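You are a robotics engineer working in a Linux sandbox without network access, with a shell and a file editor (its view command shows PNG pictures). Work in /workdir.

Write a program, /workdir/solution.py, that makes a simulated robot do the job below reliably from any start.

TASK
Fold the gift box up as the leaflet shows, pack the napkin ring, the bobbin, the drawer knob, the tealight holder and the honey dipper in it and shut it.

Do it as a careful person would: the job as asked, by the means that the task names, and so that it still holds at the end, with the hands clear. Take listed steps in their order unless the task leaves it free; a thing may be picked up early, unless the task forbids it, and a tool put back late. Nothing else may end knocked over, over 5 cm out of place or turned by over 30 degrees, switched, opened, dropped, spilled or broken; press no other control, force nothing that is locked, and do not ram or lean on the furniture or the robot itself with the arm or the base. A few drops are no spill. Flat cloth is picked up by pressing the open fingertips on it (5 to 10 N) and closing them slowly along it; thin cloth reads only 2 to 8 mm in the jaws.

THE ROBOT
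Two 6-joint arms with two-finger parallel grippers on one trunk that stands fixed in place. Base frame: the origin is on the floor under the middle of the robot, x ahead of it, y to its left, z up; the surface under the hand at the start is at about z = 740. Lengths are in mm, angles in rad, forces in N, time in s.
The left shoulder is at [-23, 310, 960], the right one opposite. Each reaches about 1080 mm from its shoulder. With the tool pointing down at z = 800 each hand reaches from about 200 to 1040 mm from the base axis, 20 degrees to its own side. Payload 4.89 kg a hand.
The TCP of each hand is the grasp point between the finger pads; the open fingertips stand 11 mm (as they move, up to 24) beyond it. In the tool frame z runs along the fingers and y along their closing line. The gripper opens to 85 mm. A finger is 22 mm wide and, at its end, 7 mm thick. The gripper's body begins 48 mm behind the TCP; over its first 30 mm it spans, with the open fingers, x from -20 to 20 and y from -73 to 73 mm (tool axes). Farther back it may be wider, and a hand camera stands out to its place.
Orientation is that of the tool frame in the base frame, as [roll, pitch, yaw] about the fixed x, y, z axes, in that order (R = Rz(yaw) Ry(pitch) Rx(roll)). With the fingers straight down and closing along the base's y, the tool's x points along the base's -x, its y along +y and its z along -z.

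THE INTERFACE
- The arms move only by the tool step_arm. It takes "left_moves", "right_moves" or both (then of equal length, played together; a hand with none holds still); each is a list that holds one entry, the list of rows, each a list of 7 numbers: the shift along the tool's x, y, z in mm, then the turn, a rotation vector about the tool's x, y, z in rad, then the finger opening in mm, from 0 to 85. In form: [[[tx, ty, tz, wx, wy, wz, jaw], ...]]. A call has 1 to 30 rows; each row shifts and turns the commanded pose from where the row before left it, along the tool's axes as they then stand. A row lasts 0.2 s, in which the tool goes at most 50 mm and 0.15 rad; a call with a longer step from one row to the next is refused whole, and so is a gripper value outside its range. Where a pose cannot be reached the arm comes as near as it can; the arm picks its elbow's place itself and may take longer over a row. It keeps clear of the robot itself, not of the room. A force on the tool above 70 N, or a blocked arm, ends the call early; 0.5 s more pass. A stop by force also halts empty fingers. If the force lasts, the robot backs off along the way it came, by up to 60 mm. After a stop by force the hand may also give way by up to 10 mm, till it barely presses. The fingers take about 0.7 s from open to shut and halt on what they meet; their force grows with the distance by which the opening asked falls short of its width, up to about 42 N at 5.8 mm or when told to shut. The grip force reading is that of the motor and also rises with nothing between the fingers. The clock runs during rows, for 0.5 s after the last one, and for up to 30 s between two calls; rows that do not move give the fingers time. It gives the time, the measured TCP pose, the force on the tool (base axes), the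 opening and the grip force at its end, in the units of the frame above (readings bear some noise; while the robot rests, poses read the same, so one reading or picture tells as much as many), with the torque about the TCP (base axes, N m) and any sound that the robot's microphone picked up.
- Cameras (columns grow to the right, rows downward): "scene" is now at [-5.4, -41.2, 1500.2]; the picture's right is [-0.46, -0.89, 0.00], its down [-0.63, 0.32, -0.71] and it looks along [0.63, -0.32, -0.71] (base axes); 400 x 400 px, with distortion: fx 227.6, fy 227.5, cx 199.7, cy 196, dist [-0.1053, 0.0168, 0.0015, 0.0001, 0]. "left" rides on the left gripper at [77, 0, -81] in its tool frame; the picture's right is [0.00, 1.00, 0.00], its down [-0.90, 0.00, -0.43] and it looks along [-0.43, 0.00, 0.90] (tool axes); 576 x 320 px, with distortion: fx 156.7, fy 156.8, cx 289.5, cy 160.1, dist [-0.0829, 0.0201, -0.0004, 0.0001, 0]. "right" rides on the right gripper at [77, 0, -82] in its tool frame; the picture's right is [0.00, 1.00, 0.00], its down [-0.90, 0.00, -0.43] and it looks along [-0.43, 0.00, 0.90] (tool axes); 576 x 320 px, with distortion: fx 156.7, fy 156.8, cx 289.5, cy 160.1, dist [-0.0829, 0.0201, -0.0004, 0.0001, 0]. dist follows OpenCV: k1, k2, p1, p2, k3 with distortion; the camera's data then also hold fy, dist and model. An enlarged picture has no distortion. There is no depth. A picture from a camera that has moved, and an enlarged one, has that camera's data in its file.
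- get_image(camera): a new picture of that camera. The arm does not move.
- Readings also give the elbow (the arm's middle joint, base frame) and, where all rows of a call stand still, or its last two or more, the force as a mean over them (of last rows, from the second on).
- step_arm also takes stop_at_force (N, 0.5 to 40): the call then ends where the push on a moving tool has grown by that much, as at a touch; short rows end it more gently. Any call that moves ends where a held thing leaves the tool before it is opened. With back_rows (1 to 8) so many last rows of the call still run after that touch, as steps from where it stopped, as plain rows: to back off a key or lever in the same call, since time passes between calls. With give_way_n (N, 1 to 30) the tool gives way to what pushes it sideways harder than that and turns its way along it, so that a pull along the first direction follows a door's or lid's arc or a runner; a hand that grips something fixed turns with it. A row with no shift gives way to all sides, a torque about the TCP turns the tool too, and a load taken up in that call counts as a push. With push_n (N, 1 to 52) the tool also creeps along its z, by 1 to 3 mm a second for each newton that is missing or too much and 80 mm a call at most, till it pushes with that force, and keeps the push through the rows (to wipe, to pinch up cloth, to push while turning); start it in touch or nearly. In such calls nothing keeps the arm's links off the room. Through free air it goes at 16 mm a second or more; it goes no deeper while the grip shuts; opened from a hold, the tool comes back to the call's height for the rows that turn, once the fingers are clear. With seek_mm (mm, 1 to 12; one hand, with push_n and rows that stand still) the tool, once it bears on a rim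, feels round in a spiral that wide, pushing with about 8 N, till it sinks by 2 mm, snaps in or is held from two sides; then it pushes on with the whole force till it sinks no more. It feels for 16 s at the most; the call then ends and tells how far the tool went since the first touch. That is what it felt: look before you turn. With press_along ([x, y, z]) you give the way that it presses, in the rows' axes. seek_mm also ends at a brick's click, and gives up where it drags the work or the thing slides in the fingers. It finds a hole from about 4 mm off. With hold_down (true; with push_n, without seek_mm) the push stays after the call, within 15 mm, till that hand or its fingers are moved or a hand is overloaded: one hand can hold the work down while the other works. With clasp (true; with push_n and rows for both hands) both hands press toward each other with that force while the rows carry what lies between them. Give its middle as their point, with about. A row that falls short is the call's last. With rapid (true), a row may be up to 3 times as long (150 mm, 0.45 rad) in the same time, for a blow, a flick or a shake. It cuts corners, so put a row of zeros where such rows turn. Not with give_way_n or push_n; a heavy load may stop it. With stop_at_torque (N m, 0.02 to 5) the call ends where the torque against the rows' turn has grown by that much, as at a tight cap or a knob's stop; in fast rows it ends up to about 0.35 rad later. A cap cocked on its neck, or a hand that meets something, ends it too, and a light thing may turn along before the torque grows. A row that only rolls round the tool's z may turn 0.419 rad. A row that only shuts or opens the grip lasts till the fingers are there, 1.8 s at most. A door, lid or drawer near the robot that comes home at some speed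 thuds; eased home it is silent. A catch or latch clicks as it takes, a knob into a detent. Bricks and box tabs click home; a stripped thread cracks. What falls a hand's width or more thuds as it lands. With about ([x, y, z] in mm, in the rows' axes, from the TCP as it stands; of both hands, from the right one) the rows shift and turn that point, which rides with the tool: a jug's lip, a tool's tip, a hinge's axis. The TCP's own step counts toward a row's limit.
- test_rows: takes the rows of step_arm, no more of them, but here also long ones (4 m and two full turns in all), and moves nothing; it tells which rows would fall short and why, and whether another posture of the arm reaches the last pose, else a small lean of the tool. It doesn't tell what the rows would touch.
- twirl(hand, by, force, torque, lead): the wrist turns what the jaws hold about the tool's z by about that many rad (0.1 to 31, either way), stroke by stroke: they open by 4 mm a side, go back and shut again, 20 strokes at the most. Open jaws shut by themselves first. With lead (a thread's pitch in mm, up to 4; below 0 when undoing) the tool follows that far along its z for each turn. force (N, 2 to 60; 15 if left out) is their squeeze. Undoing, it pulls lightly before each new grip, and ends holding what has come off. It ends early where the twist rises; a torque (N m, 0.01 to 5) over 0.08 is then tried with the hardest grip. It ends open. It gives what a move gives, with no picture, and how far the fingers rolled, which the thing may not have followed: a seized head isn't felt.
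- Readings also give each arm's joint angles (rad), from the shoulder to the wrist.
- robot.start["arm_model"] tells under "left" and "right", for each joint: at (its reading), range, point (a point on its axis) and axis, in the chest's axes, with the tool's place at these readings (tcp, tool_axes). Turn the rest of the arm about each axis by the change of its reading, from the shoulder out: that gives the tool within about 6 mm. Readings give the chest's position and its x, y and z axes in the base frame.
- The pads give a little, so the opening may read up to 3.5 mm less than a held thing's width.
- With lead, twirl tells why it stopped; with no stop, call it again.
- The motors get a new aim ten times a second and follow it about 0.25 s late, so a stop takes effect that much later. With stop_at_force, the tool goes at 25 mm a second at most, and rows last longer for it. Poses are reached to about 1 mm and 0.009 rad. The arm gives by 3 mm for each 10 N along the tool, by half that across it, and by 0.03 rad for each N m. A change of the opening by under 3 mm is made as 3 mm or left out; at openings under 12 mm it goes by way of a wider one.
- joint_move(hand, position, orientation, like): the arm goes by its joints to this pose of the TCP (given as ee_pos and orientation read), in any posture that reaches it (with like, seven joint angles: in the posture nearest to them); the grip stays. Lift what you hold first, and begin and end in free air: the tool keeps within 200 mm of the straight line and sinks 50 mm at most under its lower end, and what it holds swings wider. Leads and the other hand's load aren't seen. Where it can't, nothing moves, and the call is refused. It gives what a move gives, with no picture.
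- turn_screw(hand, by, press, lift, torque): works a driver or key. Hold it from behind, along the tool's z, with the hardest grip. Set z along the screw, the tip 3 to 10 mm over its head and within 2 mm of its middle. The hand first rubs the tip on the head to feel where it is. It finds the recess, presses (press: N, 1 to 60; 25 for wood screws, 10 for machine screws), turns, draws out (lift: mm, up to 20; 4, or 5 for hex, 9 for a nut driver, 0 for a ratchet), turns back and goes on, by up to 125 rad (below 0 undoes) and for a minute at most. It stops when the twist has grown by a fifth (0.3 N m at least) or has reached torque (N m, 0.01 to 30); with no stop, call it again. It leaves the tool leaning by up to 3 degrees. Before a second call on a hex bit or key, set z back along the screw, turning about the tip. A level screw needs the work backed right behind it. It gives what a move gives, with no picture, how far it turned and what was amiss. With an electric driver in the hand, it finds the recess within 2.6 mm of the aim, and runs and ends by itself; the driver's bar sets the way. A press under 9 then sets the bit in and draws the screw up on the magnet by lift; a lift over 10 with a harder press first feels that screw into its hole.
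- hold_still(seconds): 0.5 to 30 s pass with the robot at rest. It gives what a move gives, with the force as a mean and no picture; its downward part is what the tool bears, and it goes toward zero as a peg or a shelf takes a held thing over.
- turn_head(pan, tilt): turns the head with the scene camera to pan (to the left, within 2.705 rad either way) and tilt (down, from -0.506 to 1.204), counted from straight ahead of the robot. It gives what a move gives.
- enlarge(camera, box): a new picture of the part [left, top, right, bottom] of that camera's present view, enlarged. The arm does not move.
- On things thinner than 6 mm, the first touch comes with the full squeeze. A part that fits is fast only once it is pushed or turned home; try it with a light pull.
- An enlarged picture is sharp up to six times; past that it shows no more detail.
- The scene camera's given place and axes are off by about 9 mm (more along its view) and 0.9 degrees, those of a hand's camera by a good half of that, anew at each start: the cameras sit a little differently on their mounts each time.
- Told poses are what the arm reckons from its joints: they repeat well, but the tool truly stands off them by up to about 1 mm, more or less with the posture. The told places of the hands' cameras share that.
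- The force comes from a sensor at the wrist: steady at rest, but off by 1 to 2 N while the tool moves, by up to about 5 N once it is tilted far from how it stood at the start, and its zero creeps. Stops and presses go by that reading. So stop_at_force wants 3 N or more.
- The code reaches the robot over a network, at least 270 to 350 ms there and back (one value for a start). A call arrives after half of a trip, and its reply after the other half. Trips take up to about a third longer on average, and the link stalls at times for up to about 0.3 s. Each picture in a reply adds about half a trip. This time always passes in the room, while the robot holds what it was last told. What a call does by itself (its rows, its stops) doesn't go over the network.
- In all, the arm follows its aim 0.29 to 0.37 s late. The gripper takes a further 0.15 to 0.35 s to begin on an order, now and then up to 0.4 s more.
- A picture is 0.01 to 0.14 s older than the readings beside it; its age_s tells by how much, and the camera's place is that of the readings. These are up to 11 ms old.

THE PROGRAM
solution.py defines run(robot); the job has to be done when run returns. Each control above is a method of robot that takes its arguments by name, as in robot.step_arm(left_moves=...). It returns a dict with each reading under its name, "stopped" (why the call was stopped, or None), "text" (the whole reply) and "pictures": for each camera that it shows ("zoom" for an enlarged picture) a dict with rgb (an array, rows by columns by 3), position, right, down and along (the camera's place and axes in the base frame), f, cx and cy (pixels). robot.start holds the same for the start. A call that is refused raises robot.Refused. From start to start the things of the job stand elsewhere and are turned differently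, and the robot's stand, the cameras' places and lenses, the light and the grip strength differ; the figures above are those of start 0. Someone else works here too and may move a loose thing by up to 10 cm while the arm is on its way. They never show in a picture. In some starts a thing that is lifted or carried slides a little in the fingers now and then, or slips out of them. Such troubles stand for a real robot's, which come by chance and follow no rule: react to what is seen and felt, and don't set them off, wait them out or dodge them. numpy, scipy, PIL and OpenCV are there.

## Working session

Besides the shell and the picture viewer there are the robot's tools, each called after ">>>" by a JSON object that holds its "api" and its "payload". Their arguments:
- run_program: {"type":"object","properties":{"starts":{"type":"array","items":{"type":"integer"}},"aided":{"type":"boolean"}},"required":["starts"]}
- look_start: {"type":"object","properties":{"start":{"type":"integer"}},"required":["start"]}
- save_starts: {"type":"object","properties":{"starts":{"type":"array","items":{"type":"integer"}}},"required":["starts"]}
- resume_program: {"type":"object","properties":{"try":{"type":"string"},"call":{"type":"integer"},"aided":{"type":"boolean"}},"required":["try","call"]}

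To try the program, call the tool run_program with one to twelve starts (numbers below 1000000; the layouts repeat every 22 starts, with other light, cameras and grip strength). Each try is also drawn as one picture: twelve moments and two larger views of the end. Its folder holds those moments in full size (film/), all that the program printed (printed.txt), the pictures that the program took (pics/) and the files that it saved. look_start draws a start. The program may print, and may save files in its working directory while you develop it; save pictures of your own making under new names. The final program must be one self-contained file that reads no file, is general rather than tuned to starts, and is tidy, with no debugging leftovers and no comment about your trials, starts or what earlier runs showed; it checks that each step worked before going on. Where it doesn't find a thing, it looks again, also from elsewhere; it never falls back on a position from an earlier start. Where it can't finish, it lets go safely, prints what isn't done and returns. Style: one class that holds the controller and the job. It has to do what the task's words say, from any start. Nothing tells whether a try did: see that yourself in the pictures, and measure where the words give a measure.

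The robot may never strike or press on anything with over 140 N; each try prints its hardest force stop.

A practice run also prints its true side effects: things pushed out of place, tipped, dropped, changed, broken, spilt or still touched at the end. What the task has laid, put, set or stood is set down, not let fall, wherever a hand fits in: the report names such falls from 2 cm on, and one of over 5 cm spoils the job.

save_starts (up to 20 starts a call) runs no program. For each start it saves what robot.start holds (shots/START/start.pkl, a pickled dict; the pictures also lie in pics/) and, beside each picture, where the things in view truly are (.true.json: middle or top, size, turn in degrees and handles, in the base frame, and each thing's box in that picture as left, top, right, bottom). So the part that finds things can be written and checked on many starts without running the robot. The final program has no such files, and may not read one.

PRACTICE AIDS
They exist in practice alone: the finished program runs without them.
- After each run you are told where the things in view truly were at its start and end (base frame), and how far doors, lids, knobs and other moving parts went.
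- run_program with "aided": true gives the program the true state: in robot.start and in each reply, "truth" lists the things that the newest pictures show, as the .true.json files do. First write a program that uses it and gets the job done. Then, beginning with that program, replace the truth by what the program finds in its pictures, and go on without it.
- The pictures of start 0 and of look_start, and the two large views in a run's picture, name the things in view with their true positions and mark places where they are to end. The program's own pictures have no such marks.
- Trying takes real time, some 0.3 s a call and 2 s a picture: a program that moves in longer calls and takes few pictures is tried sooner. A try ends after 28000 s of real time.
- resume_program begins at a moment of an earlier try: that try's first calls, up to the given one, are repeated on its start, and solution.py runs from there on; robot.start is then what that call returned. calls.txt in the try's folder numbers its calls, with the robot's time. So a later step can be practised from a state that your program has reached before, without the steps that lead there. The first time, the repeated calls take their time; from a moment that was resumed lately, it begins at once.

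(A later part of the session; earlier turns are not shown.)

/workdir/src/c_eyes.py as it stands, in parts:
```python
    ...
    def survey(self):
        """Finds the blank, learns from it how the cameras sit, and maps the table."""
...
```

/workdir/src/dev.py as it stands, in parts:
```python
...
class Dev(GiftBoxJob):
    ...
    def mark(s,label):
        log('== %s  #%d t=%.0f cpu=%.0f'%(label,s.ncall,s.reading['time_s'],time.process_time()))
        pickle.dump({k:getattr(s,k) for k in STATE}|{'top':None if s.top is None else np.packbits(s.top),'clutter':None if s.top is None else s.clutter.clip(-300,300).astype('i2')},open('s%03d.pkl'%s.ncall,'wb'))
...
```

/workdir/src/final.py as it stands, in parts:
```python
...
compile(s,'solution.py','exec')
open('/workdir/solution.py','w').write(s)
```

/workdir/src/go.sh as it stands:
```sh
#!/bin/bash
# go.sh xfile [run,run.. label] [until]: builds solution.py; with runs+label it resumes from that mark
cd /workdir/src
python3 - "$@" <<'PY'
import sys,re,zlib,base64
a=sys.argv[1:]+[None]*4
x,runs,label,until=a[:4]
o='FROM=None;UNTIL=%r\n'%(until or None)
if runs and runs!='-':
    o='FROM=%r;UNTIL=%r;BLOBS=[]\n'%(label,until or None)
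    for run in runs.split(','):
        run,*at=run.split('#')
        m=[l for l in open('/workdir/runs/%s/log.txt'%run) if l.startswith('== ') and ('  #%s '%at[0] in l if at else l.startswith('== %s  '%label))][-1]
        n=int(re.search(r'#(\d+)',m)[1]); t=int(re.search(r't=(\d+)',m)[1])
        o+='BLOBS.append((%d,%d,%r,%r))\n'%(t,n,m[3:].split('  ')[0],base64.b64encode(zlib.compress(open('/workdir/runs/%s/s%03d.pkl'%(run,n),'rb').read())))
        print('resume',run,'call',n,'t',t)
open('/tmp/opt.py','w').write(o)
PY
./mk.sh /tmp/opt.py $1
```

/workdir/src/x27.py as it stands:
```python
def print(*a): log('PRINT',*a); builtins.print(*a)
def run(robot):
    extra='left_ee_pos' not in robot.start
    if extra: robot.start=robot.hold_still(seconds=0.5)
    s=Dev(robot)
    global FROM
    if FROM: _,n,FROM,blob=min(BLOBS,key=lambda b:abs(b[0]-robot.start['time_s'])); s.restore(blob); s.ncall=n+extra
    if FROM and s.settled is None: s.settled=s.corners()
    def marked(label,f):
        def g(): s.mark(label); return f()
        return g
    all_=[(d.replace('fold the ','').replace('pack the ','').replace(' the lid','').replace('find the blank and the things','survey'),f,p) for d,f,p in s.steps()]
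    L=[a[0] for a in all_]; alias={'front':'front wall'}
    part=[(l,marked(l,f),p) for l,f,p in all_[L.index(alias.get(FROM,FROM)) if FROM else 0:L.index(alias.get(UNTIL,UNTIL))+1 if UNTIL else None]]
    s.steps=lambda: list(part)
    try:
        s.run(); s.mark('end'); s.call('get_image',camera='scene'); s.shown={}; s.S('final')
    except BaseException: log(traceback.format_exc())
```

>>> {"api": "run_program", "payload": {"starts": [134,135,136,137,138,139,140,141,142,143,144,145]}}

```text
start 134: the program ran to its end; ended at 876 s after 351 calls; force stops 0; side effects: none; picture: runs/116_start134/film.png
truly, at the start (base frame, mm): gift box middle [690.0, 434.0, 742.0], turned 58.0 degrees; napkin ring middle [879.0, 126.0, 751.0], turned 33.0 degrees; gift box inside top [688.0, 435.0, 743.0], turned 58.0 degrees; bobbin middle [808.0, 172.0, 752.0], turned -179.0 degrees; drawer knob middle [887.0, 256.0, 752.0], turned 56.0 degrees; tealight holder middle [985.0, 297.0, 751.0], turned -122.0 degrees; honey dipper middle [987.0, 150.0, 751.0], turned -140.0 degrees; gift box lid middle [480.0, 563.0, 741.0], turned to 0.1 degrees (shut 90.0, open 0.0); gift box left lid wing middle [419.0, 470.0, 741.0], turned to 0.0 degrees (shut 90.0, open 0.0); gift box back wall middle [582.0, 500.0, 742.0], turned to -0.1 degrees (shut 90.0, open 0.0); gift box left back ear middle [520.0, 397.0, 742.0], turned to -0.0 degrees (shut 90.0, open 0.0); gift box lid flap middle [381.0, 624.0, 741.0], turned to -0.0 degrees (shut 90.0, open 0.0); gift box right lid wing middle [535.0, 659.0, 741.0], turned to 0.0 degrees (shut 90.0, open 0.0); gift box right back ear middle [646.0, 602.0, 742.0], turned to -0.0 degrees (shut 90.0, open 0.0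); gift box left side middle [626.0, 331.0, 742.0], turned to -0.0 degrees (shut 90.0, open 0.0); gift box right side middle [753.0, 537.0, 742.0], turned to -0.0 degrees (shut 90.0, open 0.0)
truly, at the end (base frame, mm): gift box middle [603.0, 265.0, 741.0], turned 45.0 degrees; napkin ring middle [625.0, 303.0, 754.0], turned 93.0 degrees; gift box inside top [601.0, 266.0, 743.0], turned 45.0 degrees; bobbin middle [613.0, 213.0, 755.0], turned 121.0 degrees; tealight holder middle [566.0, 246.0, 754.0], turned 164.0 degrees; gift box right back ear middle [582.0, 384.0, 766.0], turned to 89.5 degrees (shut 90.0, open 0.0); gift box back wall middle [530.0, 338.0, 766.0], turned to 87.5 degrees (shut 90.0, open 0.0)
truly, parts that move: gift box lid turns from 90 (shut) to 0 (open) degrees: 0.1 at the start, -1.6 to 94.4 on the way, 94.4 at the end; gift box left lid wing turns from 90 (shut) to 0 (open) degrees: 0 at the start, 0 to 172 on the way, 96.9 at the end; gift box back wall turns from 90 (shut) to 0 (open) degrees: -0.1 at the start, -0.1 to 90.5 on the way, 87.5 at the end; gift box left back ear turns from 90 (shut) to 0 (open) degrees: -0 at the start, -76.6 to 158.3 on the way, 89.4 at the end; gift box lid flap turns from 90 (shut) to 0 (open) degrees: -0 at the start, -0 to 131.1 on the way, 85.3 at the end; gift box right lid wing turns from 90 (shut) to 0 (open) degrees: 0 at the start, 0 to 172 on the way, 96.2 at the end; gift box right back ear turns from 90 (shut) to 0 (open) degrees: -0 at the start, -78.9 to 160.8 on the way, 89.5 at the end; gift box left side turns from 90 (shut) to 0 (open) degrees: -0 at the start, -0 to 160.2 on the way, 89.6 at the end
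The box is folded, packed and shut.

start 135: the program ran to its end; ended at 870 s after 343 calls; force stops 0; side effects: none; picture: runs/116_start135/film.png
truly, at the start (base frame, mm): gift box middle [753.0, 306.0, 741.0], turned 39.0 degrees; napkin ring middle [921.0, 231.0, 754.0], turned 8.0 degrees; gift box inside top [752.0, 308.0, 743.0], turned 39.0 degrees; bobbin middle [955.0, 328.0, 752.0], turned 171.0 degrees; drawer knob middle [951.0, 115.0, 752.0], turned -108.0 degrees; tealight holder middle [1038.0, 282.0, 751.0], turned 34.0 degrees; honey dipper middle [774.0, 54.0, 751.0], turned 35.0 degrees; gift box left front ear middle [738.0, 132.0, 741.0], turned to -0.0 degrees (shut 90.0, open 0.0); gift box left back ear middle [580.0, 329.0, 741.0], turned to 0.0 degrees (shut 90.0, open 0.0); gift box left lid wing middle [510.0, 432.0, 741.0], turned to 0.0 degrees (shut 90.0, open 0.0); gift box left side middle [658.0, 231.0, 741.0], turned to 0.0 degrees (shut 90.0, open 0.0); gift box back wall middle [674.0, 405.0, 741.0], turned to -0.0 degrees (shut 90.0, open 0.0); gift box lid middle [599.0, 499.0, 741.0], turned to 0.0 degrees (shut 90.0, open 0.0); gift box lid flap middle [526.0, 589.0, 741.0], turned to 0.0 degrees (shut 90.0, open 0.0); gift box wall top middle [848.0, 187.0, 741.0], turned to 0.0 degrees (shut 90.0, open 0.0); gift box inner wall middle [865.0, 166.0, 741.0], turned to 0.0 degrees (shut 90.0, open 0.0)
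truly, at the end (base frame, mm): gift box middle [623.0, 252.0, 741.0], turned 44.0 degrees; napkin ring middle [645.0, 291.0, 754.0], turned 66.0 degrees; gift box inside top [621.0, 253.0, 743.0], turned 44.0 degrees; bobbin middle [634.0, 197.0, 755.0], turned 111.0 degrees; drawer knob middle [677.0, 247.0, 755.0], turned -131.0 degrees; tealight holder middle [585.0, 229.0, 754.0], turned -41.0 degrees; honey dipper middle [575.0, 297.0, 754.0], turned 44.0 degrees
truly, parts that move: gift box left front ear turns from 90 (shut) to 0 (open) degrees: -0 at the start, -74.8 to 140.7 on the way, 89.6 at the end; gift box left back ear turns from 90 (shut) to 0 (open) degrees: 0 at the start, -74.7 to 159.1 on the way, 89.4 at the end; gift box left lid wing turns from 90 (shut) to 0 (open) degrees: 0 at the start, 0 to 172 on the way, 97 at the end; gift box left side turns from 90 (shut) to 0 (open) degrees: 0 at the start, 0 to 159.6 on the way, 90 at the end; gift box back wall turns from 90 (shut) to 0 (open) degrees: -0 at the start, -0 to 90.5 on the way, 87.5 at the end; gift box lid turns from 90 (shut) to 0 (open) degrees: 0 at the start, -1.5 to 94.4 on the way, 94.4 at the end; gift box lid flap turns from 90 (shut) to 0 (open) degrees: 0 at the start, 0 to 129.2 on the way, 85.3 at the end; gift box wall top turns from 90 (shut) to 0 (open) degrees: 0 at the start, 0 to 97.8 on the way, 88 at the end
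The box is folded, packed and shut.

start 136: the program ran to its end; ended at 868 s after 505 calls; force stops 0; side effects: none; picture: runs/116_start136/film.png
truly, at the start (base frame, mm): gift box middle [618.0, -179.0, 741.0], turned 22.0 degrees; napkin ring middle [669.0, -522.0, 751.0], turned -101.0 degrees; gift box inside top [617.0, -178.0, 743.0], turned 22.0 degrees; bobbin middle [820.0, -598.0, 752.0], turned 119.0 degrees; drawer knob middle [853.0, -504.0, 752.0], turned -8.0 degrees; tealight holder middle [693.0, -419.0, 751.0], turned -27.0 degrees; honey dipper middle [586.0, -500.0, 751.0], turned 117.0 degrees; gift box back wall middle [571.0, -63.0, 741.0], turned to -0.0 degrees (shut 90.0, open 0.0); gift box lid middle [526.0, 49.0, 741.0], turned to 0.0 degrees (shut 90.0, open 0.0); gift box left front ear middle [553.0, -343.0, 741.0], turned to -0.0 degrees (shut 90.0, open 0.0); gift box left back ear middle [459.0, -108.0, 741.0], turned to 0.0 degrees (shut 90.0, open 0.0); gift box right back ear middle [683.0, -18.0, 741.0], turned to 0.0 degrees (shut 90.0, open 0.0); gift box left lid wing middle [421.0, 11.0, 741.0], turned to 0.0 degrees (shut 90.0, open 0.0); gift box right lid wing middle [627.0, 94.0, 741.0], turned to 0.0 degrees (shut 90.0, open 0.0); gift box left side middle [506.0, -224.0, 741.0], turned to 0.0 degrees (shut 90.0, open 0.0); gift box right side middle [730.0, -134.0, 741.0], turned to 0.0 degrees (shut 90.0, open 0.0)
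truly, at the end (base frame, mm): gift box middle [618.0, -179.0, 741.0], turned 22.0 degrees; napkin ring middle [669.0, -522.0, 751.0], turned -101.0 degrees; gift box inside top [617.0, -178.0, 743.0], turned 22.0 degrees; bobbin middle [820.0, -598.0, 752.0], turned 119.0 degrees; drawer knob middle [853.0, -504.0, 752.0], turned -8.0 degrees; tealight holder middle [693.0, -419.0, 751.0], turned -27.0 degrees; honey dipper middle [586.0, -500.0, 751.0], turned 117.0 degrees; vane middle [545.0, 483.0, 768.0], turned -90.0 degrees; vane middle [601.0, 483.0, 768.0], turned -90.0 degrees; vane hub middle [570.0, 655.0, 749.0], turned -90.0 degrees; vane middle [657.0, 483.0, 768.0], turned -90.0 degrees
truly, parts that move: gift box back wall turns from 90 (shut) to 0 (open) degrees: -0 at the start, -0 to -0 on the way, -0 at the end; gift box lid turns from 90 (shut) to 0 (open) degrees: 0 at the start, 0 to 0 on the way, 0 at the end; gift box left front ear turns from 90 (shut) to 0 (open) degrees: -0 at the start, -0 to -0 on the way, -0 at the end; gift box left back ear turns from 90 (shut) to 0 (open) degrees: 0 at the start, 0 to 0 on the way, 0 at the end; gift box right back ear turns from 90 (shut) to 0 (open) degrees: 0 at the start, 0 to 0 on the way, 0 at the end; gift box left lid wing turns from 90 (shut) to 0 (open) degrees: 0 at the start, 0 to 0 on the way, 0 at the end; gift box right lid wing turns from 90 (shut) to 0 (open) degrees: 0 at the start, 0 to 0 on the way, 0 at the end; gift box left side turns from 90 (shut) to 0 (open) degrees: 0 at the start, 0 to 0 on the way, 0 at the end
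Trying again: the blank is not to be seen.
Trying again: the blank is not to be seen.
Trying again: the blank is not to be seen.
Trying again: the blank is not to be seen.
Trying again: the blank is not to be seen.
Trying again: the blank is not to be seen.
Trying again: the blank is not to be seen.
Not done: find the blank and the things; fold the right side; fold the left side; fold the right front ear; fold the left front ear; fold the right back ear; fold the left back ear; fold the front wall; fold the back wall; fold the right lid wing; fold the lid flap; fold the left lid wing; fold the back wall; pack the honey dipper; pack the tealight holder; pack the napkin ring; pack the bobbin; pack the drawer knob; shut the lid

start 137: the program ran to its end; ended at 896 s after 329 calls; force stops 0; side effects: none; picture: runs/116_start137/film.png
truly, at the start (base frame, mm): gift box middle [699.0, 420.0, 742.0], turned 23.0 degrees; napkin ring middle [845.0, 39.0, 751.0], turned -7.0 degrees; gift box inside top [698.0, 421.0, 743.0], turned 23.0 degrees; bobbin middle [939.0, 270.0, 752.0], turned 171.0 degrees; drawer knob middle [973.0, 146.0, 752.0], turned -112.0 degrees; tealight holder middle [1026.0, 200.0, 751.0], turned -174.0 degrees; honey dipper middle [882.0, 130.0, 751.0], turned -31.0 degrees; gift box left side middle [587.0, 373.0, 742.0], turned to -0.0 degrees (shut 90.0, open 0.0); gift box left back ear middle [539.0, 489.0, 742.0], turned to -0.0 degrees (shut 90.0, open 0.0); gift box back wall middle [650.0, 536.0, 742.0], turned to -0.1 degrees (shut 90.0, open 0.0); gift box left front ear middle [636.0, 256.0, 742.0], turned to -0.0 degrees (shut 90.0, open 0.0); gift box front wall middle [747.0, 304.0, 742.0], turned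 to -0.0 degrees (shut 90.0, open 0.0); gift box right side middle [810.0, 466.0, 742.0], turned to -0.0 degrees (shut 90.0, open 0.0); gift box right back ear middle [762.0, 582.0, 742.0], turned to -0.0 degrees (shut 90.0, open 0.0); gift box left lid wing middle [500.0, 608.0, 741.0], turned to 0.0 degrees (shut 90.0, open 0.0); gift box lid middle [604.0, 647.0, 741.0], turned to 0.1 degrees (shut 90.0, open 0.0)
truly, at the end (base frame, mm): gift box middle [635.0, 309.0, 741.0], turned 46.0 degrees; napkin ring middle [654.0, 349.0, 754.0], turned -21.0 degrees; gift box inside top [634.0, 311.0, 743.0], turned 46.0 degrees; bobbin middle [648.0, 256.0, 755.0], turned 111.0 degrees; tealight holder middle [598.0, 293.0, 754.0], turned 112.0 degrees; honey dipper middle [585.0, 354.0, 754.0], turned 45.0 degrees; gift box back wall middle [561.0, 381.0, 766.0], turned to 87.5 degrees (shut 90.0, open 0.0); gift box right back ear middle [612.0, 428.0, 766.0], turned to 89.4 degrees (shut 90.0, open 0.0); gift box left back ear middle [516.0, 328.0, 766.0], turned to 89.4 degrees (shut 90.0, open 0.0)
truly, parts that move: gift box left side turns from 90 (shut) to 0 (open) degrees: -0 at the start, -0 to 160.1 on the way, 89.6 at the end; gift box left back ear turns from 90 (shut) to 0 (open) degrees: -0 at the start, -76.2 to 158.7 on the way, 89.4 at the end; gift box back wall turns from 90 (shut) to 0 (open) degrees: -0.1 at the start, -0.1 to 90.5 on the way, 87.5 at the end; gift box left front ear turns from 90 (shut) to 0 (open) degrees: -0 at the start, -76.2 to 141 on the way, 89.6 at the end; gift box front wall turns from 90 (shut) to 0 (open) degrees: -0 at the start, -0 to 92.9 on the way, 89.4 at the end; gift box right side turns from 90 (shut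) to 0 (open) degrees: -0 at the start, -0 to 161 on the way, 89.2 at the end; gift box right back ear turns from 90 (shut) to 0 (open) degrees: -0 at the start, -78.9 to 161.4 on the way, 89.4 at the end; gift box left lid wing turns from 90 (shut) to 0 (open) degrees: 0 at the start, 0 to 172 on the way, 98.1 at the end
The box is folded, packed and shut.

start 138: the program ran to its end; ended at 869 s after 338 calls; force stops 0; side effects: none; picture: runs/116_start138/film.png
truly, at the start (base frame, mm): gift box middle [801.0, 324.0, 741.0], turned 26.0 degrees; napkin ring middle [886.0, 77.0, 751.0], turned -81.0 degrees; gift box inside top [801.0, 325.0, 743.0], turned 26.0 degrees; bobbin middle [988.0, 106.0, 752.0], turned -123.0 degrees; drawer knob middle [998.0, 261.0, 754.0], turned 143.0 degrees; tealight holder middle [948.0, 5.0, 751.0], turned -142.0 degrees; honey dipper middle [1083.0, 193.0, 751.0], turned -175.0 degrees; gift box left back ear middle [638.0, 384.0, 741.0], turned to 0.0 degrees (shut 90.0, open 0.0); gift box left lid wing middle [593.0, 500.0, 741.0], turned to 0.0 degrees (shut 90.0, open 0.0); gift box back wall middle [747.0, 437.0, 741.0], turned to -0.0 degrees (shut 90.0, open 0.0); gift box lid middle [694.0, 545.0, 741.0], turned to 0.0 degrees (shut 90.0, open 0.0); gift box left side middle [693.0, 271.0, 741.0], turned to 0.0 degrees (shut 90.0, open 0.0); gift box lid flap middle [643.0, 650.0, 741.0], turned to 0.0 degrees (shut 90.0, open 0.0); gift box right lid wing middle [792.0, 597.0, 741.0], turned to 0.0 degrees (shut 90.0, open 0.0); gift box right back ear middle [855.0, 489.0, 741.0], turned to 0.0 degrees (shut 90.0, open 0.0)
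truly, at the end (base frame, mm): gift box middle [611.0, 256.0, 741.0], turned 45.0 degrees; napkin ring middle [624.0, 286.0, 754.0], turned -123.0 degrees; gift box inside top [610.0, 257.0, 743.0], turned 45.0 degrees; drawer knob middle [665.0, 253.0, 755.0], turned 161.0 degrees; tealight holder middle [577.0, 230.0, 754.0], turned 174.0 degrees; honey dipper middle [567.0, 296.0, 754.0], turned 45.0 degrees
truly, parts that move: gift box left back ear turns from 90 (shut) to 0 (open) degrees: 0 at the start, -73.9 to 162.1 on the way, 89.4 at the end; gift box left lid wing turns from 90 (shut) to 0 (open) degrees: 0 at the start, 0 to 172 on the way, 97.3 at the end; gift box back wall turns from 90 (shut) to 0 (open) degrees: -0 at the start, -0 to 90.5 on the way, 87.6 at the end; gift box lid turns from 90 (shut) to 0 (open) degrees: 0 at the start, -2.1 to 94.4 on the way, 94.4 at the end; gift box left side turns from 90 (shut) to 0 (open) degrees: 0 at the start, 0 to 159.4 on the way, 89.6 at the end; gift box lid flap turns from 90 (shut) to 0 (open) degrees: 0 at the start, 0 to 129.7 on the way, 85.4 at the end; gift box right lid wing turns from 90 (shut) to 0 (open) degrees: 0 at the start, 0 to 172 on the way, 96.3 at the end; gift box right back ear turns from 90 (shut) to 0 (open) degrees: 0 at the start, -78.8 to 158.8 on the way, 89.5 at the end
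The box is folded, packed and shut.

start 139: the program ran to its end; ended at 891 s after 331 calls; force stops 0; side effects: none; picture: runs/116_start139/film.png
truly, at the start (base frame, mm): gift box middle [740.0, 289.0, 741.0], turned 36.0 degrees; napkin ring middle [1092.0, 231.0, 751.0], turned -107.0 degrees; gift box inside top [739.0, 291.0, 743.0], turned 36.0 degrees; bobbin middle [831.0, 19.0, 752.0], turned -10.0 degrees; drawer knob middle [944.0, 337.0, 752.0], turned 116.0 degrees; tealight holder middle [1019.0, 141.0, 751.0], turned -37.0 degrees; honey dipper middle [892.0, 152.0, 753.0], turned 145.0 degrees; gift box left lid wing middle [504.0, 427.0, 741.0], turned to 0.0 degrees (shut 90.0, open 0.0); gift box left back ear middle [569.0, 321.0, 741.0], turned to 0.0 degrees (shut 90.0, open 0.0); gift box lid middle [596.0, 489.0, 741.0], turned to 0.0 degrees (shut 90.0, open 0.0); gift box back wall middle [666.0, 392.0, 741.0], turned to -0.0 degrees (shut 90.0, open 0.0); gift box lid flap middle [528.0, 583.0, 741.0], turned to 0.0 degrees (shut 90.0, open 0.0); gift box right lid wing middle [684.0, 557.0, 741.0], turned to 0.0 degrees (shut 90.0, open 0.0); gift box left side middle [642.0, 219.0, 741.0], turned to 0.0 degrees (shut 90.0, open 0.0); gift box right back ear middle [764.0, 461.0, 741.0], turned to 0.0 degrees (shut 90.0, open 0.0); gift box left front ear middle [716.0, 116.0, 741.0], turned to -0.0 degrees (shut 90.0, open 0.0)
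truly, at the end (base frame, mm): gift box middle [615.0, 255.0, 741.0], turned 44.0 degrees; napkin ring middle [619.0, 276.0, 754.0], turned 147.0 degrees; gift box inside top [614.0, 256.0, 743.0], turned 44.0 degrees; bobbin middle [627.0, 199.0, 755.0], turned -56.0 degrees; drawer knob middle [670.0, 250.0, 755.0], turned 81.0 degrees
truly, parts that move: gift box left lid wing turns from 90 (shut) to 0 (open) degrees: 0 at the start, 0 to 169.4 on the way, 96.5 at the end; gift box left back ear turns from 90 (shut) to 0 (open) degrees: 0 at the start, -75 to 160.4 on the way, 89.5 at the end; gift box lid turns from 90 (shut) to 0 (open) degrees: 0 at the start, -0.8 to 93.5 on the way, 93.5 at the end; gift box back wall turns from 90 (shut) to 0 (open) degrees: -0 at the start, -0 to 90.5 on the way, 88.2 at the end; gift box lid flap turns from 90 (shut) to 0 (open) degrees: 0 at the start, 0 to 132 on the way, 86.4 at the end; gift box right lid wing turns from 90 (shut) to 0 (open) degrees: 0 at the start, 0 to 172 on the way, 96.9 at the end; gift box left side turns from 90 (shut) to 0 (open) degrees: 0 at the start, 0 to 159.7 on the way, 90 at the end; gift box right back ear turns from 90 (shut) to 0 (open) degrees: 0 at the start, -78.9 to 159.6 on the way, 89.5 at the end
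The box is folded, packed and shut.

start 140: the program ran to its end; ended at 842 s after 326 calls; force stops 0; side effects: none; picture: runs/116_start140/film.png
truly, at the start (base frame, mm): gift box middle [687.0, 411.0, 741.0], turned 38.0 degrees; napkin ring middle [1005.0, 265.0, 751.0], turned -43.0 degrees; gift box inside top [686.0, 412.0, 743.0], turned 38.0 degrees; bobbin middle [922.0, 261.0, 752.0], turned -74.0 degrees; drawer knob middle [920.0, 74.0, 752.0], turned -161.0 degrees; tealight holder middle [815.0, 15.0, 751.0], turned -86.0 degrees; honey dipper middle [1084.0, 185.0, 751.0], turned 48.0 degrees; gift box left side middle [591.0, 337.0, 741.0], turned to 0.0 degrees (shut 90.0, open 0.0); gift box left back ear middle [515.0, 437.0, 741.0], turned to 0.0 degrees (shut 90.0, open 0.0); gift box back wall middle [610.0, 510.0, 741.0], turned to -0.0 degrees (shut 90.0, open 0.0); gift box left front ear middle [669.0, 236.0, 741.0], turned to -0.0 degrees (shut 90.0, open 0.0); gift box left lid wing middle [447.0, 541.0, 741.0], turned to 0.0 degrees (shut 90.0, open 0.0); gift box front wall middle [764.0, 311.0, 741.0], turned to -0.0 degrees (shut 90.0, open 0.0); gift box lid middle [537.0, 606.0, 741.0], turned to 0.0 degrees (shut 90.0, open 0.0); gift box right side middle [783.0, 484.0, 741.0], turned to 0.0 degrees (shut 90.0, open 0.0); gift box right back ear middle [706.0, 583.0, 741.0], turned to 0.0 degrees (shut 90.0, open 0.0)
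truly, at the end (base frame, mm): gift box middle [597.0, 276.0, 741.0], turned 43.0 degrees; napkin ring middle [619.0, 315.0, 754.0], turned -21.0 degrees; gift box inside top [596.0, 277.0, 743.0], turned 43.0 degrees; bobbin middle [606.0, 223.0, 755.0], turned -136.0 degrees; tealight holder middle [557.0, 257.0, 754.0], turned -28.0 degrees; honey dipper middle [558.0, 333.0, 754.0], turned -137.0 degrees; gift box right back ear middle [580.0, 396.0, 766.0], turned to 89.4 degrees (shut 90.0, open 0.0); gift box back wall middle [527.0, 351.0, 766.0], turned to 87.6 degrees (shut 90.0, open 0.0)
truly, parts that move: gift box left side turns from 90 (shut) to 0 (open) degrees: 0 at the start, 0 to 160 on the way, 89.4 at the end; gift box left back ear turns from 90 (shut) to 0 (open) degrees: 0 at the start, -76.1 to 157.9 on the way, 89.4 at the end; gift box back wall turns from 90 (shut) to 0 (open) degrees: -0 at the start, -0 to 90.5 on the way, 87.6 at the end; gift box left front ear turns from 90 (shut) to 0 (open) degrees: -0 at the start, -76.1 to 142.2 on the way, 89.6 at the end; gift box left lid wing turns from 90 (shut) to 0 (open) degrees: 0 at the start, 0 to 172 on the way, 97 at the end; gift box front wall turns from 90 (shut) to 0 (open) degrees: -0 at the start, -0 to 92.3 on the way, 89.4 at the end; gift box lid turns from 90 (shut) to 0 (open) degrees: 0 at the start, 0 to 93.4 on the way, 93.4 at the end; gift box right side turns from 90 (shut) to 0 (open) degrees: 0 at the start, 0 to 161.1 on the way, 89.1 at the end
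The box is folded, packed and shut.

start 141: the program ran to its end; ended at 823 s after 326 calls; force stops 0; side effects: none; picture: runs/116_start141/film.png
truly, at the start (base frame, mm): gift box middle [656.0, -215.0, 742.0], turned -4.0 degrees; napkin ring middle [686.0, -600.0, 751.0], turned -24.0 degrees; gift box inside top [656.0, -213.0, 743.0], turned -4.0 degrees; bobbin middle [755.0, -498.0, 752.0], turned 56.0 degrees; drawer knob middle [551.0, -522.0, 752.0], turned -133.0 degrees; tealight holder middle [901.0, -409.0, 751.0], turned -116.0 degrees; honey dipper middle [863.0, -489.0, 751.0], turned 11.0 degrees; gift box inner wall middle [644.0, -394.0, 742.0], turned to 0.0 degrees (shut 90.0, open 0.0); gift box wall top middle [646.0, -367.0, 742.0], turned to 0.0 degrees (shut 90.0, open 0.0); gift box left lid wing middle [561.0, 41.0, 741.0], turned to 0.0 degrees (shut 90.0, open 0.0); gift box left back ear middle [543.0, -82.0, 742.0], turned to -0.0 degrees (shut 90.0, open 0.0); gift box left front ear middle [527.0, -334.0, 742.0], turned to -0.0 degrees (shut 90.0, open 0.0); gift box lid middle [671.0, 31.0, 741.0], turned to 0.1 degrees (shut 90.0, open 0.0); gift box front wall middle [648.0, -340.0, 742.0], turned to -0.0 degrees (shut 90.0, open 0.0); gift box back wall middle [664.0, -89.0, 742.0], turned to -0.1 degrees (shut 90.0, open 0.0); gift box left side middle [535.0, -207.0, 742.0], turned to -0.0 degrees (shut 90.0, open 0.0)
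truly, at the end (base frame, mm): gift box middle [573.0, -148.0, 741.0], turned 1.0 degrees; napkin ring middle [616.0, -132.0, 754.0], turned 37.0 degrees; gift box inside top [573.0, -146.0, 743.0], turned 1.0 degrees; bobbin middle [543.0, -193.0, 755.0], turned 12.0 degrees; drawer knob middle [611.0, -188.0, 755.0], turned -57.0 degrees; tealight holder middle [530.0, -142.0, 754.0], turned -59.0 degrees; honey dipper middle [571.0, -81.0, 754.0], turned 1.0 degrees; vane middle [545.0, 483.0, 768.0], turned -90.0 degrees; vane middle [601.0, 483.0, 768.0], turned -90.0 degrees; vane hub middle [570.0, 655.0, 749.0], turned -90.0 degrees; vane middle [657.0, 483.0, 768.0], turned -90.0 degrees
truly, parts that move: gift box inner wall turns from 90 (shut) to 0 (open) degrees: 0 at the start, 0 to 110.5 on the way, 88.9 at the end; gift box wall top turns from 90 (shut) to 0 (open) degrees: 0 at the start, -0.3 to 97.9 on the way, 90.3 at the end; gift box left lid wing turns from 90 (shut) to 0 (open) degrees: 0 at the start, 0 to 172 on the way, 98 at the end; gift box left back ear turns from 90 (shut) to 0 (open) degrees: -0 at the start, -75.5 to 159.4 on the way, 89.4 at the end; gift box left front ear turns from 90 (shut) to 0 (open) degrees: -0 at the start, -75.5 to 143.9 on the way, 89.6 at the end; gift box lid turns from 90 (shut) to 0 (open) degrees: 0.1 at the start, -2.1 to 92 on the way, 92 at the end; gift box front wall turns from 90 (shut) to 0 (open) degrees: -0 at the start, -0 to 92.2 on the way, 89.4 at the end; gift box back wall turns from 90 (shut) to 0 (open) degrees: -0.1 at the start, -0.1 to 90.5 on the way, 88.1 at the end
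Trying again: the box is not where it was.
Trying again: the box is not where it was.
The box is folded, packed and shut.

start 142: the program ran to its end; ended at 882 s after 324 calls; force stops 0; side effects: none; picture: runs/116_start142/film.png
truly, at the start (base frame, mm): gift box middle [576.0, 468.0, 742.0], turned 68.0 degrees; napkin ring middle [876.0, 293.0, 751.0], turned 143.0 degrees; gift box inside top [575.0, 468.0, 743.0], turned 68.0 degrees; bobbin middle [999.0, 379.0, 752.0], turned 4.0 degrees; tealight holder middle [923.0, 178.0, 751.0], turned -179.0 degrees; honey dipper middle [822.0, 80.0, 751.0], turned 81.0 degrees; gift box back wall middle [460.0, 515.0, 742.0], turned to -0.1 degrees (shut 90.0, open 0.0); gift box left back ear middle [415.0, 404.0, 742.0], turned to -0.0 degrees (shut 90.0, open 0.0); gift box left side middle [531.0, 356.0, 742.0], turned to -0.0 degrees (shut 90.0, open 0.0); gift box right back ear middle [506.0, 627.0, 742.0], turned to -0.0 degrees (shut 90.0, open 0.0); gift box right side middle [622.0, 579.0, 742.0], turned to -0.0 degrees (shut 90.0, open 0.0); gift box lid middle [348.0, 561.0, 741.0], turned to 0.1 degrees (shut 90.0, open 0.0); gift box front wall middle [693.0, 420.0, 742.0], turned to -0.0 degrees (shut 90.0, open 0.0); gift box left lid wing middle [303.0, 459.0, 741.0], turned to 0.0 degrees (shut 90.0, open 0.0); gift box wall top middle [718.0, 410.0, 742.0], turned to 0.0 degrees (shut 90.0, open 0.0); gift box right lid wing middle [387.0, 665.0, 741.0], turned to 0.0 degrees (shut 90.0, open 0.0)
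truly, at the end (base frame, mm): gift box middle [627.0, 319.0, 741.0], turned 48.0 degrees; napkin ring middle [647.0, 358.0, 754.0], turned -153.0 degrees; gift box inside top [626.0, 320.0, 743.0], turned 48.0 degrees; bobbin middle [643.0, 265.0, 755.0], turned -68.0 degrees; honey dipper middle [578.0, 362.0, 754.0], turned 48.0 degrees; gift box back wall middle [550.0, 387.0, 766.0], turned to 87.4 degrees (shut 90.0, open 0.0); gift box right back ear middle [600.0, 437.0, 766.0], turned to 89.4 degrees (shut 90.0, open 0.0); gift box left back ear middle [507.0, 332.0, 766.0], turned to 89.4 degrees (shut 90.0, open 0.0)
truly, parts that move: gift box back wall turns from 90 (shut) to 0 (open) degrees: -0.1 at the start, -0.1 to 90.5 on the way, 87.4 at the end; gift box left back ear turns from 90 (shut) to 0 (open) degrees: -0 at the start, -75.3 to 161.8 on the way, 89.4 at the end; gift box left side turns from 90 (shut) to 0 (open) degrees: -0 at the start, -0 to 159.8 on the way, 89.3 at the end; gift box right back ear turns from 90 (shut) to 0 (open) degrees: -0 at the start, -78.8 to 158.4 on the way, 89.4 at the end; gift box right side turns from 90 (shut) to 0 (open) degrees: -0 at the start, -0 to 160.9 on the way, 89.1 at the end; gift box lid turns from 90 (shut) to 0 (open) degrees: 0.1 at the start, -1.8 to 92.7 on the way, 92.7 at the end; gift box front wall turns from 90 (shut) to 0 (open) degrees: -0 at the start, -0 to 92.5 on the way, 89.4 at the end; gift box left lid wing turns from 90 (shut) to 0 (open) degrees: 0 at the start, 0 to 172 on the way, 97.6 at the end
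The box is folded, packed and shut.

start 143: the program ran to its end; ended at 872 s after 328 calls; force stops 0; side effects: none; picture: runs/116_start143/film.png
truly, at the start (base frame, mm): gift box middle [638.0, 350.0, 741.0], turned 70.0 degrees; napkin ring middle [820.0, 63.0, 751.0], turned -53.0 degrees; gift box inside top [636.0, 350.0, 743.0], turned 70.0 degrees; drawer knob middle [915.0, 237.0, 752.0], turned -138.0 degrees; tealight holder middle [900.0, 130.0, 751.0], turned -2.0 degrees; honey dipper middle [934.0, 364.0, 751.0], turned -155.0 degrees; gift box lid middle [407.0, 434.0, 741.0], turned to 0.0 degrees (shut 90.0, open 0.0); gift box back wall middle [520.0, 393.0, 741.0], turned to -0.0 degrees (shut 90.0, open 0.0); gift box left lid wing middle [366.0, 331.0, 741.0], turned to 0.0 degrees (shut 90.0, open 0.0); gift box right lid wing middle [442.0, 539.0, 741.0], turned to 0.0 degrees (shut 90.0, open 0.0); gift box left back ear middle [479.0, 279.0, 741.0], turned to 0.0 degrees (shut 90.0, open 0.0); gift box right back ear middle [562.0, 506.0, 741.0], turned to 0.0 degrees (shut 90.0, open 0.0); gift box lid flap middle [298.0, 474.0, 741.0], turned to 0.0 degrees (shut 90.0, open 0.0); gift box left side middle [597.0, 236.0, 741.0], turned to 0.0 degrees (shut 90.0, open 0.0); gift box right side middle [679.0, 463.0, 741.0], turned to 0.0 degrees (shut 90.0, open 0.0); gift box front wall middle [756.0, 307.0, 741.0], turned to -0.0 degrees (shut 90.0, open 0.0)
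truly, at the end (base frame, mm): gift box middle [614.0, 265.0, 741.0], turned 45.0 degrees; gift box inside top [613.0, 266.0, 743.0], turned 45.0 degrees; drawer knob middle [670.0, 261.0, 755.0], turned 177.0 degrees; tealight holder middle [577.0, 235.0, 754.0], turned 43.0 degrees; honey dipper middle [571.0, 313.0, 754.0], turned -135.0 degrees; gift box right back ear middle [594.0, 383.0, 765.0], turned to 89.4 degrees (shut 90.0, open 0.0)
truly, parts that move: gift box lid turns from 90 (shut) to 0 (open) degrees: 0 at the start, -1.9 to 94.4 on the way, 94.4 at the end; gift box back wall turns from 90 (shut) to 0 (open) degrees: -0 at the start, -0 to 90.5 on the way, 87.5 at the end; gift box left lid wing turns from 90 (shut) to 0 (open) degrees: 0 at the start, 0 to 172 on the way, 96.1 at the end; gift box right lid wing turns from 90 (shut) to 0 (open) degrees: 0 at the start, 0 to 172 on the way, 97.1 at the end; gift box left back ear turns from 90 (shut) to 0 (open) degrees: 0 at the start, -73.9 to 159.8 on the way, 89.4 at the end; gift box right back ear turns from 90 (shut) to 0 (open) degrees: 0 at the start, -78.9 to 160.1 on the way, 89.4 at the end; gift box lid flap turns from 90 (shut) to 0 (open) degrees: 0 at the start, 0 to 129.5 on the way, 85.3 at the end; gift box left side turns from 90 (shut) to 0 (open) degrees: 0 at the start, 0 to 159.4 on the way, 90.1 at the end
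The box is folded, packed and shut.

start 144: the program ran to its end; ended at 914 s after 339 calls; force stops 0; side effects: none; picture: runs/116_start144/film.png
truly, at the start (base frame, mm): gift box middle [692.0, 354.0, 741.0], turned 82.0 degrees; napkin ring middle [913.0, 176.0, 751.0], turned -137.0 degrees; gift box inside top [691.0, 354.0, 743.0], turned 82.0 degrees; bobbin middle [1064.0, 129.0, 752.0], turned 169.0 degrees; drawer knob middle [1000.0, 214.0, 752.0], turned -65.0 degrees; tealight holder middle [770.0, 136.0, 751.0], turned -68.0 degrees; honey dipper middle [847.0, 30.0, 751.0], turned 84.0 degrees; gift box lid middle [448.0, 388.0, 741.0], turned to 0.0 degrees (shut 90.0, open 0.0); gift box back wall middle [568.0, 371.0, 741.0], turned to -0.0 degrees (shut 90.0, open 0.0); gift box left lid wing middle [430.0, 279.0, 741.0], turned to 0.0 degrees (shut 90.0, open 0.0); gift box left back ear middle [552.0, 252.0, 741.0], turned to 0.0 degrees (shut 90.0, open 0.0); gift box right lid wing middle [460.0, 498.0, 741.0], turned to 0.0 degrees (shut 90.0, open 0.0); gift box lid flap middle [334.0, 404.0, 741.0], turned to 0.0 degrees (shut 90.0, open 0.0); gift box right back ear middle [585.0, 491.0, 741.0], turned to 0.0 degrees (shut 90.0, open 0.0); gift box left side middle [676.0, 235.0, 741.0], turned to 0.0 degrees (shut 90.0, open 0.0); gift box right side middle [709.0, 474.0, 741.0], turned to 0.0 degrees (shut 90.0, open 0.0)
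truly, at the end (base frame, mm): gift box middle [620.0, 257.0, 741.0], turned 45.0 degrees; napkin ring middle [646.0, 290.0, 754.0], turned -92.0 degrees; gift box inside top [619.0, 258.0, 743.0], turned 45.0 degrees; bobbin middle [627.0, 206.0, 755.0], turned -48.0 degrees; drawer knob middle [672.0, 252.0, 755.0], turned -80.0 degrees; honey dipper middle [576.0, 304.0, 754.0], turned 45.0 degrees
truly, parts that move: gift box lid turns from 90 (shut) to 0 (open) degrees: 0 at the start, -1.8 to 93.6 on the way, 93.6 at the end; gift box back wall turns from 90 (shut) to 0 (open) degrees: -0 at the start, -0 to 90.5 on the way, 88.4 at the end; gift box left lid wing turns from 90 (shut) to 0 (open) degrees: 0 at the start, 0 to 172 on the way, 96.4 at the end; gift box left back ear turns from 90 (shut) to 0 (open) degrees: 0 at the start, -75 to 159.9 on the way, 89.5 at the end; gift box right lid wing turns from 90 (shut) to 0 (open) degrees: 0 at the start, 0 to 172 on the way, 97.1 at the end; gift box lid flap turns from 90 (shut) to 0 (open) degrees: 0 at the start, 0 to 130.9 on the way, 86.3 at the end; gift box right back ear turns from 90 (shut) to 0 (open) degrees: 0 at the start, -78.9 to 158.6 on the way, 90.5 at the end; gift box left side turns from 90 (shut) to 0 (open) degrees: 0 at the start, 0 to 159.7 on the way, 90 at the end
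The box is folded, packed and shut.

start 145: the program ran to its end; ended at 927 s after 359 calls; force stops 0; side effects: none; picture: runs/116_start145/film.png
truly, at the start (base frame, mm): gift box middle [781.0, 449.0, 741.0], turned 50.0 degrees; napkin ring middle [1017.0, 197.0, 751.0], turned 178.0 degrees; gift box inside top [779.0, 450.0, 743.0], turned 50.0 degrees; bobbin middle [850.0, 183.0, 752.0], turned -176.0 degrees; drawer knob middle [933.0, 96.0, 752.0], turned -35.0 degrees; tealight holder middle [929.0, 225.0, 751.0], turned 41.0 degrees; honey dipper middle [732.0, 158.0, 751.0], turned -172.0 degrees; gift box left back ear middle [607.0, 437.0, 741.0], turned to 0.0 degrees (shut 90.0, open 0.0); gift box left lid wing middle [518.0, 524.0, 741.0], turned to 0.0 degrees (shut 90.0, open 0.0); gift box back wall middle [684.0, 530.0, 741.0], turned to -0.0 degrees (shut 90.0, open 0.0); gift box lid middle [592.0, 607.0, 741.0], turned to 0.0 degrees (shut 90.0, open 0.0); gift box left side middle [703.0, 356.0, 741.0], turned to 0.0 degrees (shut 90.0, open 0.0); gift box lid flap middle [503.0, 681.0, 741.0], turned to 0.0 degrees (shut 90.0, open 0.0); gift box right lid wing middle [660.0, 694.0, 741.0], turned to 0.0 degrees (shut 90.0, open 0.0); gift box right back ear middle [762.0, 622.0, 741.0], turned to 0.0 degrees (shut 90.0, open 0.0); gift box right side middle [858.0, 542.0, 741.0], turned to 0.0 degrees (shut 90.0, open 0.0)
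truly, at the end (base frame, mm): gift box middle [613.0, 253.0, 741.0], turned 44.0 degrees; gift box inside top [612.0, 255.0, 743.0], turned 44.0 degrees; bobbin middle [624.0, 197.0, 755.0], turned 133.0 degrees; drawer knob middle [665.0, 248.0, 755.0], turned -22.0 degrees; honey dipper middle [569.0, 302.0, 754.0], turned -136.0 degrees
truly, parts that move: gift box left back ear turns from 90 (shut) to 0 (open) degrees: 0 at the start, -72.4 to 160.7 on the way, 89.5 at the end; gift box left lid wing turns from 90 (shut) to 0 (open) degrees: 0 at the start, 0 to 172 on the way, 96.1 at the end; gift box back wall turns from 90 (shut) to 0 (open) degrees: -0 at the start, -0 to 90.5 on the way, 88.2 at the end; gift box lid turns from 90 (shut) to 0 (open) degrees: 0 at the start, -1 to 93.6 on the way, 93.6 at the end; gift box left side turns from 90 (shut) to 0 (open) degrees: 0 at the start, 0 to 158.9 on the way, 89.5 at the end; gift box lid flap turns from 90 (shut) to 0 (open) degrees: 0 at the start, 0 to 131.8 on the way, 86.3 at the end; gift box right lid wing turns from 90 (shut) to 0 (open) degrees: 0 at the start, 0 to 172 on the way, 96.9 at the end; gift box right back ear turns from 90 (shut) to 0 (open) degrees: 0 at the start, -78.9 to 156.7 on the way, 89.5 at the end
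The box is folded, packed and shut.
```

```bash
cd /workdir/src; ./go.sh x27.py - - survey; sed -i 's/^    try:\n        s.run/&/' ../solution.py; python3 - <<'EOF'
s=open('/workdir/solution.py').read()
s=s.replace("    try:\n        s.run(); s.mark('end')","    try:\n        s.survey(); s.mark('end')")
open('/workdir/solution.py','w').write(s)
EOF
grep -n "def seek_box" -A16 c_eyes.py; grep -n "^def search_box" -A28 a_see.py; grep -n "^def match_outline" -A40 a_see.py
```

```text
95:    def seek_box(self, views, span):
96-        """Finds the box afresh in the views, turned by up to span either way."""
97-        for step in (4, 2):
98-            headings = heading_of(self.axes[:, 0]) + np.arange(-span, span + 1, step)
99-            share, origin, heading = search_box(views, self.mounts, self.folds, self.origin, headings)
100-            if share < 0.25:
101-                return False
102-            self.relocate(origin, turn(UP, heading))
103-            span = 4
104-        return True
105-
106-    def corners(self):
107-        return outline_of("base", panel_frames({})) @ self.axes.T + self.origin
108-
109-    def shift_from(self, corners):
110-        return np.linalg.norm(self.corners() - corners, axis=1).max()
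111-
138:def search_box(views, mounts, folds, origin, headings):
139-    """Where the box, thought to be near origin, fits the pictures best: the share that agrees, origin and heading."""
140-    votes = []
141-    for view in views:
142-        colours, seen = overhead(view, mounts[view["camera"]], origin[2])
143-        votes.append(np.pad(np.clip((warmth(colours) - 0.07) * 25, -1, 1) * seen, 120))
144-    column, row = np.round(cell_of(origin)).astype(int)
145-    best = (-np.inf,)
146-    for heading in headings:
147-        scores, total = 0, 0
148-        for view, vote in zip(views, votes):
149-            covered = np.pad(footprint(folds, origin, turn(UP, heading), view["place"]), 120)
150-            shape = covered[row:row + 241, column:column + 241]
151-            stencil = np.where(shape, 1.0, -1.0 * (distance_from(shape) < 40)).astype(np.float32)
152-            scores, total = scores + cv2.matchTemplate(vote, stencil, cv2.TM_CCORR), total + np.abs(stencil).sum()
153-        best = max(best, (scores.max() / total, heading, *np.unravel_index(scores.argmax(), scores.shape)))
154-    return best[0], np.r_[GRID[best[2:]], origin[2]], best[1]
155-
156-
157-def bare_table(maps, near):
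158-    """For each map how much each cell looks like the table's top, from 0 to 1, its colour taken around near."""
159-    looks = []
160-    for colours, seen in maps:
161-        weight = cv2.GaussianBlur(seen.astype(np.float32), (0, 0), 1.2)
162-        tint = cv2.GaussianBlur(warmth(colours) * seen, (0, 0), 1.2) / np.maximum(weight, 0.01)
163-        around = tint[near & seen & (tint < 0.06)]
164-        if len(around) > 300:
165-            looks.append(np.where(weight > 0.9, np.clip(1 - (tint - np.percentile(around, 30)) / 0.04, 0, 1), np.nan))
166-    return np.array(looks)
66:def match_outline(view, mount, frames, reach):
67-    """Pairs points on the box's outline with the card's edge, sought up to reach pixels off.
68-
69-    Returns their indices among the rim points, outward normals and edge pixels, and how many points were sought.
70-    """
71-    panels, points, further = rim_points()
72-    pixels = project(view, mount, placed(frames, panels, points))
73-    along = project(view, mount, placed(frames, panels, further)) - pixels
74-    normals = unit(along[:, ::-1] * [1, -1] + 1e-9)
75-    cover = shadow(view, mount, panel_solids(frames), 3)
76-
77-    def covered(offsets):
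78-        return sample(cover, 3 * (pixels[:, None] + normals[:, None] * np.reshape(offsets, (-1, 1))) + 1, 1) > 0
79-    normals[covered([1.5])[:, 0]] *= -1
80-    keep = ~covered([0.6, 1.5, 3, 5]).any(1) & covered([-0.8, -1.5]).all(1) & (np.linalg.norm(along, axis=1) > 0.15)
81-    keep &= sample(view["clear"], pixels[:, None] + normals[:, None] * np.c_[[-3, 0, 3]]).all(1)
82-    index, pixels, normals = np.flatnonzero(keep), pixels[keep], normals[keep]
83-    if not len(index):
84-        return index, normals, pixels, 0
85-    steps = np.arange(-reach - 2, reach + 2.1, 0.5)
86-    lines = pixels[:, None] + normals[:, None] * steps[:, None]
87-    colours, clear = sample(view["rgb"], lines), sample(view["clear"], lines)
88-    brown, warm = colours[..., 0] - colours[..., 2], warmth(colours)
89-    fall = brown[:, 2:-6] - brown[:, 6:-2]
90-    inner, outer = warm[:, :-8], warm[:, 8:]
91-    valid = (inner - outer > 0.07) & (inner > 0.08) & (outer < 0.09) & (clear[:, :-8] & clear[:, 8:] > 0)
92-    steps = steps[4:-4]
93-    peak = np.where(valid, fall * (1.3 - np.abs(steps) / reach), 0).argmax(1)
94-    near = np.abs(np.arange(len(steps)) - peak[:, None]) <= 4
95-    weights = np.maximum(fall - 0.5 * (fall * near).max(1, keepdims=True), 0) * near
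96-    found = valid.any(1) & (weights.sum(1) > 0)
97-    offsets = (weights[found] @ steps) / weights[found].sum(1)
98-    return index[found], normals[found], pixels[found] + normals[found] * offsets[:, None], len(index)
99-
100-
101-CELL = 4.0
102-GRID = np.stack(np.meshgrid(np.arange(0, 1500, CELL), np.arange(-1100, 1100, CELL), indexing="ij"), -1)
103-
104-
105-def cell_of(points):
106-    """Column and row of level places on maps of the table."""
```

>>> {"api": "run_program", "payload": {"starts": [136], "aided": true}}

```text
start 136: the program ran to its end; ended at 117 s after 70 calls; force stops 0; side effects: none; picture: runs/117_start136/film.png
truly, at the start (base frame, mm): gift box middle [618.0, -179.0, 741.0], turned 22.0 degrees; napkin ring middle [669.0, -522.0, 751.0], turned -101.0 degrees; gift box inside top [617.0, -178.0, 743.0], turned 22.0 degrees; bobbin middle [820.0, -598.0, 752.0], turned 119.0 degrees; drawer knob middle [853.0, -504.0, 752.0], turned -8.0 degrees; tealight holder middle [693.0, -419.0, 751.0], turned -27.0 degrees; honey dipper middle [586.0, -500.0, 751.0], turned 117.0 degrees; gift box back wall middle [571.0, -63.0, 741.0], turned to -0.0 degrees (shut 90.0, open 0.0); gift box lid middle [526.0, 49.0, 741.0], turned to 0.0 degrees (shut 90.0, open 0.0); gift box left front ear middle [553.0, -343.0, 741.0], turned to -0.0 degrees (shut 90.0, open 0.0); gift box left back ear middle [459.0, -108.0, 741.0], turned to 0.0 degrees (shut 90.0, open 0.0); gift box right back ear middle [683.0, -18.0, 741.0], turned to 0.0 degrees (shut 90.0, open 0.0); gift box left lid wing middle [421.0, 11.0, 741.0], turned to 0.0 degrees (shut 90.0, open 0.0); gift box right lid wing middle [627.0, 94.0, 741.0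], turned to 0.0 degrees (shut 90.0, open 0.0); gift box left side middle [506.0, -224.0, 741.0], turned to 0.0 degrees (shut 90.0, open 0.0); gift box right side middle [730.0, -134.0, 741.0], turned to 0.0 degrees (shut 90.0, open 0.0)
truly, at the end (base frame, mm): gift box middle [618.0, -179.0, 741.0], turned 22.0 degrees; napkin ring middle [669.0, -522.0, 751.0], turned -101.0 degrees; gift box inside top [617.0, -178.0, 743.0], turned 22.0 degrees; bobbin middle [820.0, -598.0, 752.0], turned 119.0 degrees; drawer knob middle [853.0, -504.0, 752.0], turned -8.0 degrees; tealight holder middle [693.0, -419.0, 751.0], turned -27.0 degrees; honey dipper middle [586.0, -500.0, 751.0], turned 117.0 degrees; gift box left back ear middle [459.0, -108.0, 741.0], turned to 0.0 degrees (shut 90.0, open 0.0); gift box left side middle [506.0, -224.0, 741.0], turned to 0.0 degrees (shut 90.0, open 0.0); gift box back wall middle [571.0, -63.0, 741.0], turned to -0.0 degrees (shut 90.0, open 0.0); gift box left lid wing middle [421.0, 11.0, 741.0], turned to 0.0 degrees (shut 90.0, open 0.0); gift box left front ear middle [553.0, -343.0, 741.0], turned to -0.0 degrees (shut 90.0, open 0.0); gift box lid middle [526.0, 49.0, 741.0], turned to 0.0 degrees (shut 90.0, open 0.0); gift box front wall middle [665.0, -296.0, 741.0], turned to -0.0 degrees (shut 90.0, open 0.0); gift box right back ear middle [683.0, -18.0, 741.0], turned to 0.0 degrees (shut 90.0, open 0.0); gift box right side middle [730.0, -134.0, 741.0], turned to 0.0 degrees (shut 90.0, open 0.0)
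truly, parts that move: gift box back wall turns from 90 (shut) to 0 (open) degrees: -0 at the start, -0 to -0 on the way, -0 at the end; gift box lid turns from 90 (shut) to 0 (open) degrees: 0 at the start, 0 to 0 on the way, 0 at the end; gift box left front ear turns from 90 (shut) to 0 (open) degrees: -0 at the start, -0 to -0 on the way, -0 at the end; gift box left back ear turns from 90 (shut) to 0 (open) degrees: 0 at the start, 0 to 0 on the way, 0 at the end; gift box right back ear turns from 90 (shut) to 0 (open) degrees: 0 at the start, 0 to 0 on the way, 0 at the end; gift box left lid wing turns from 90 (shut) to 0 (open) degrees: 0 at the start, 0 to 0 on the way, 0 at the end; gift box right lid wing turns from 90 (shut) to 0 (open) degrees: 0 at the start, 0 to 0 on the way, 0 at the end; gift box left side turns from 90 (shut) to 0 (open) degrees: 0 at the start, 0 to 0 on the way, 0 at the end
```

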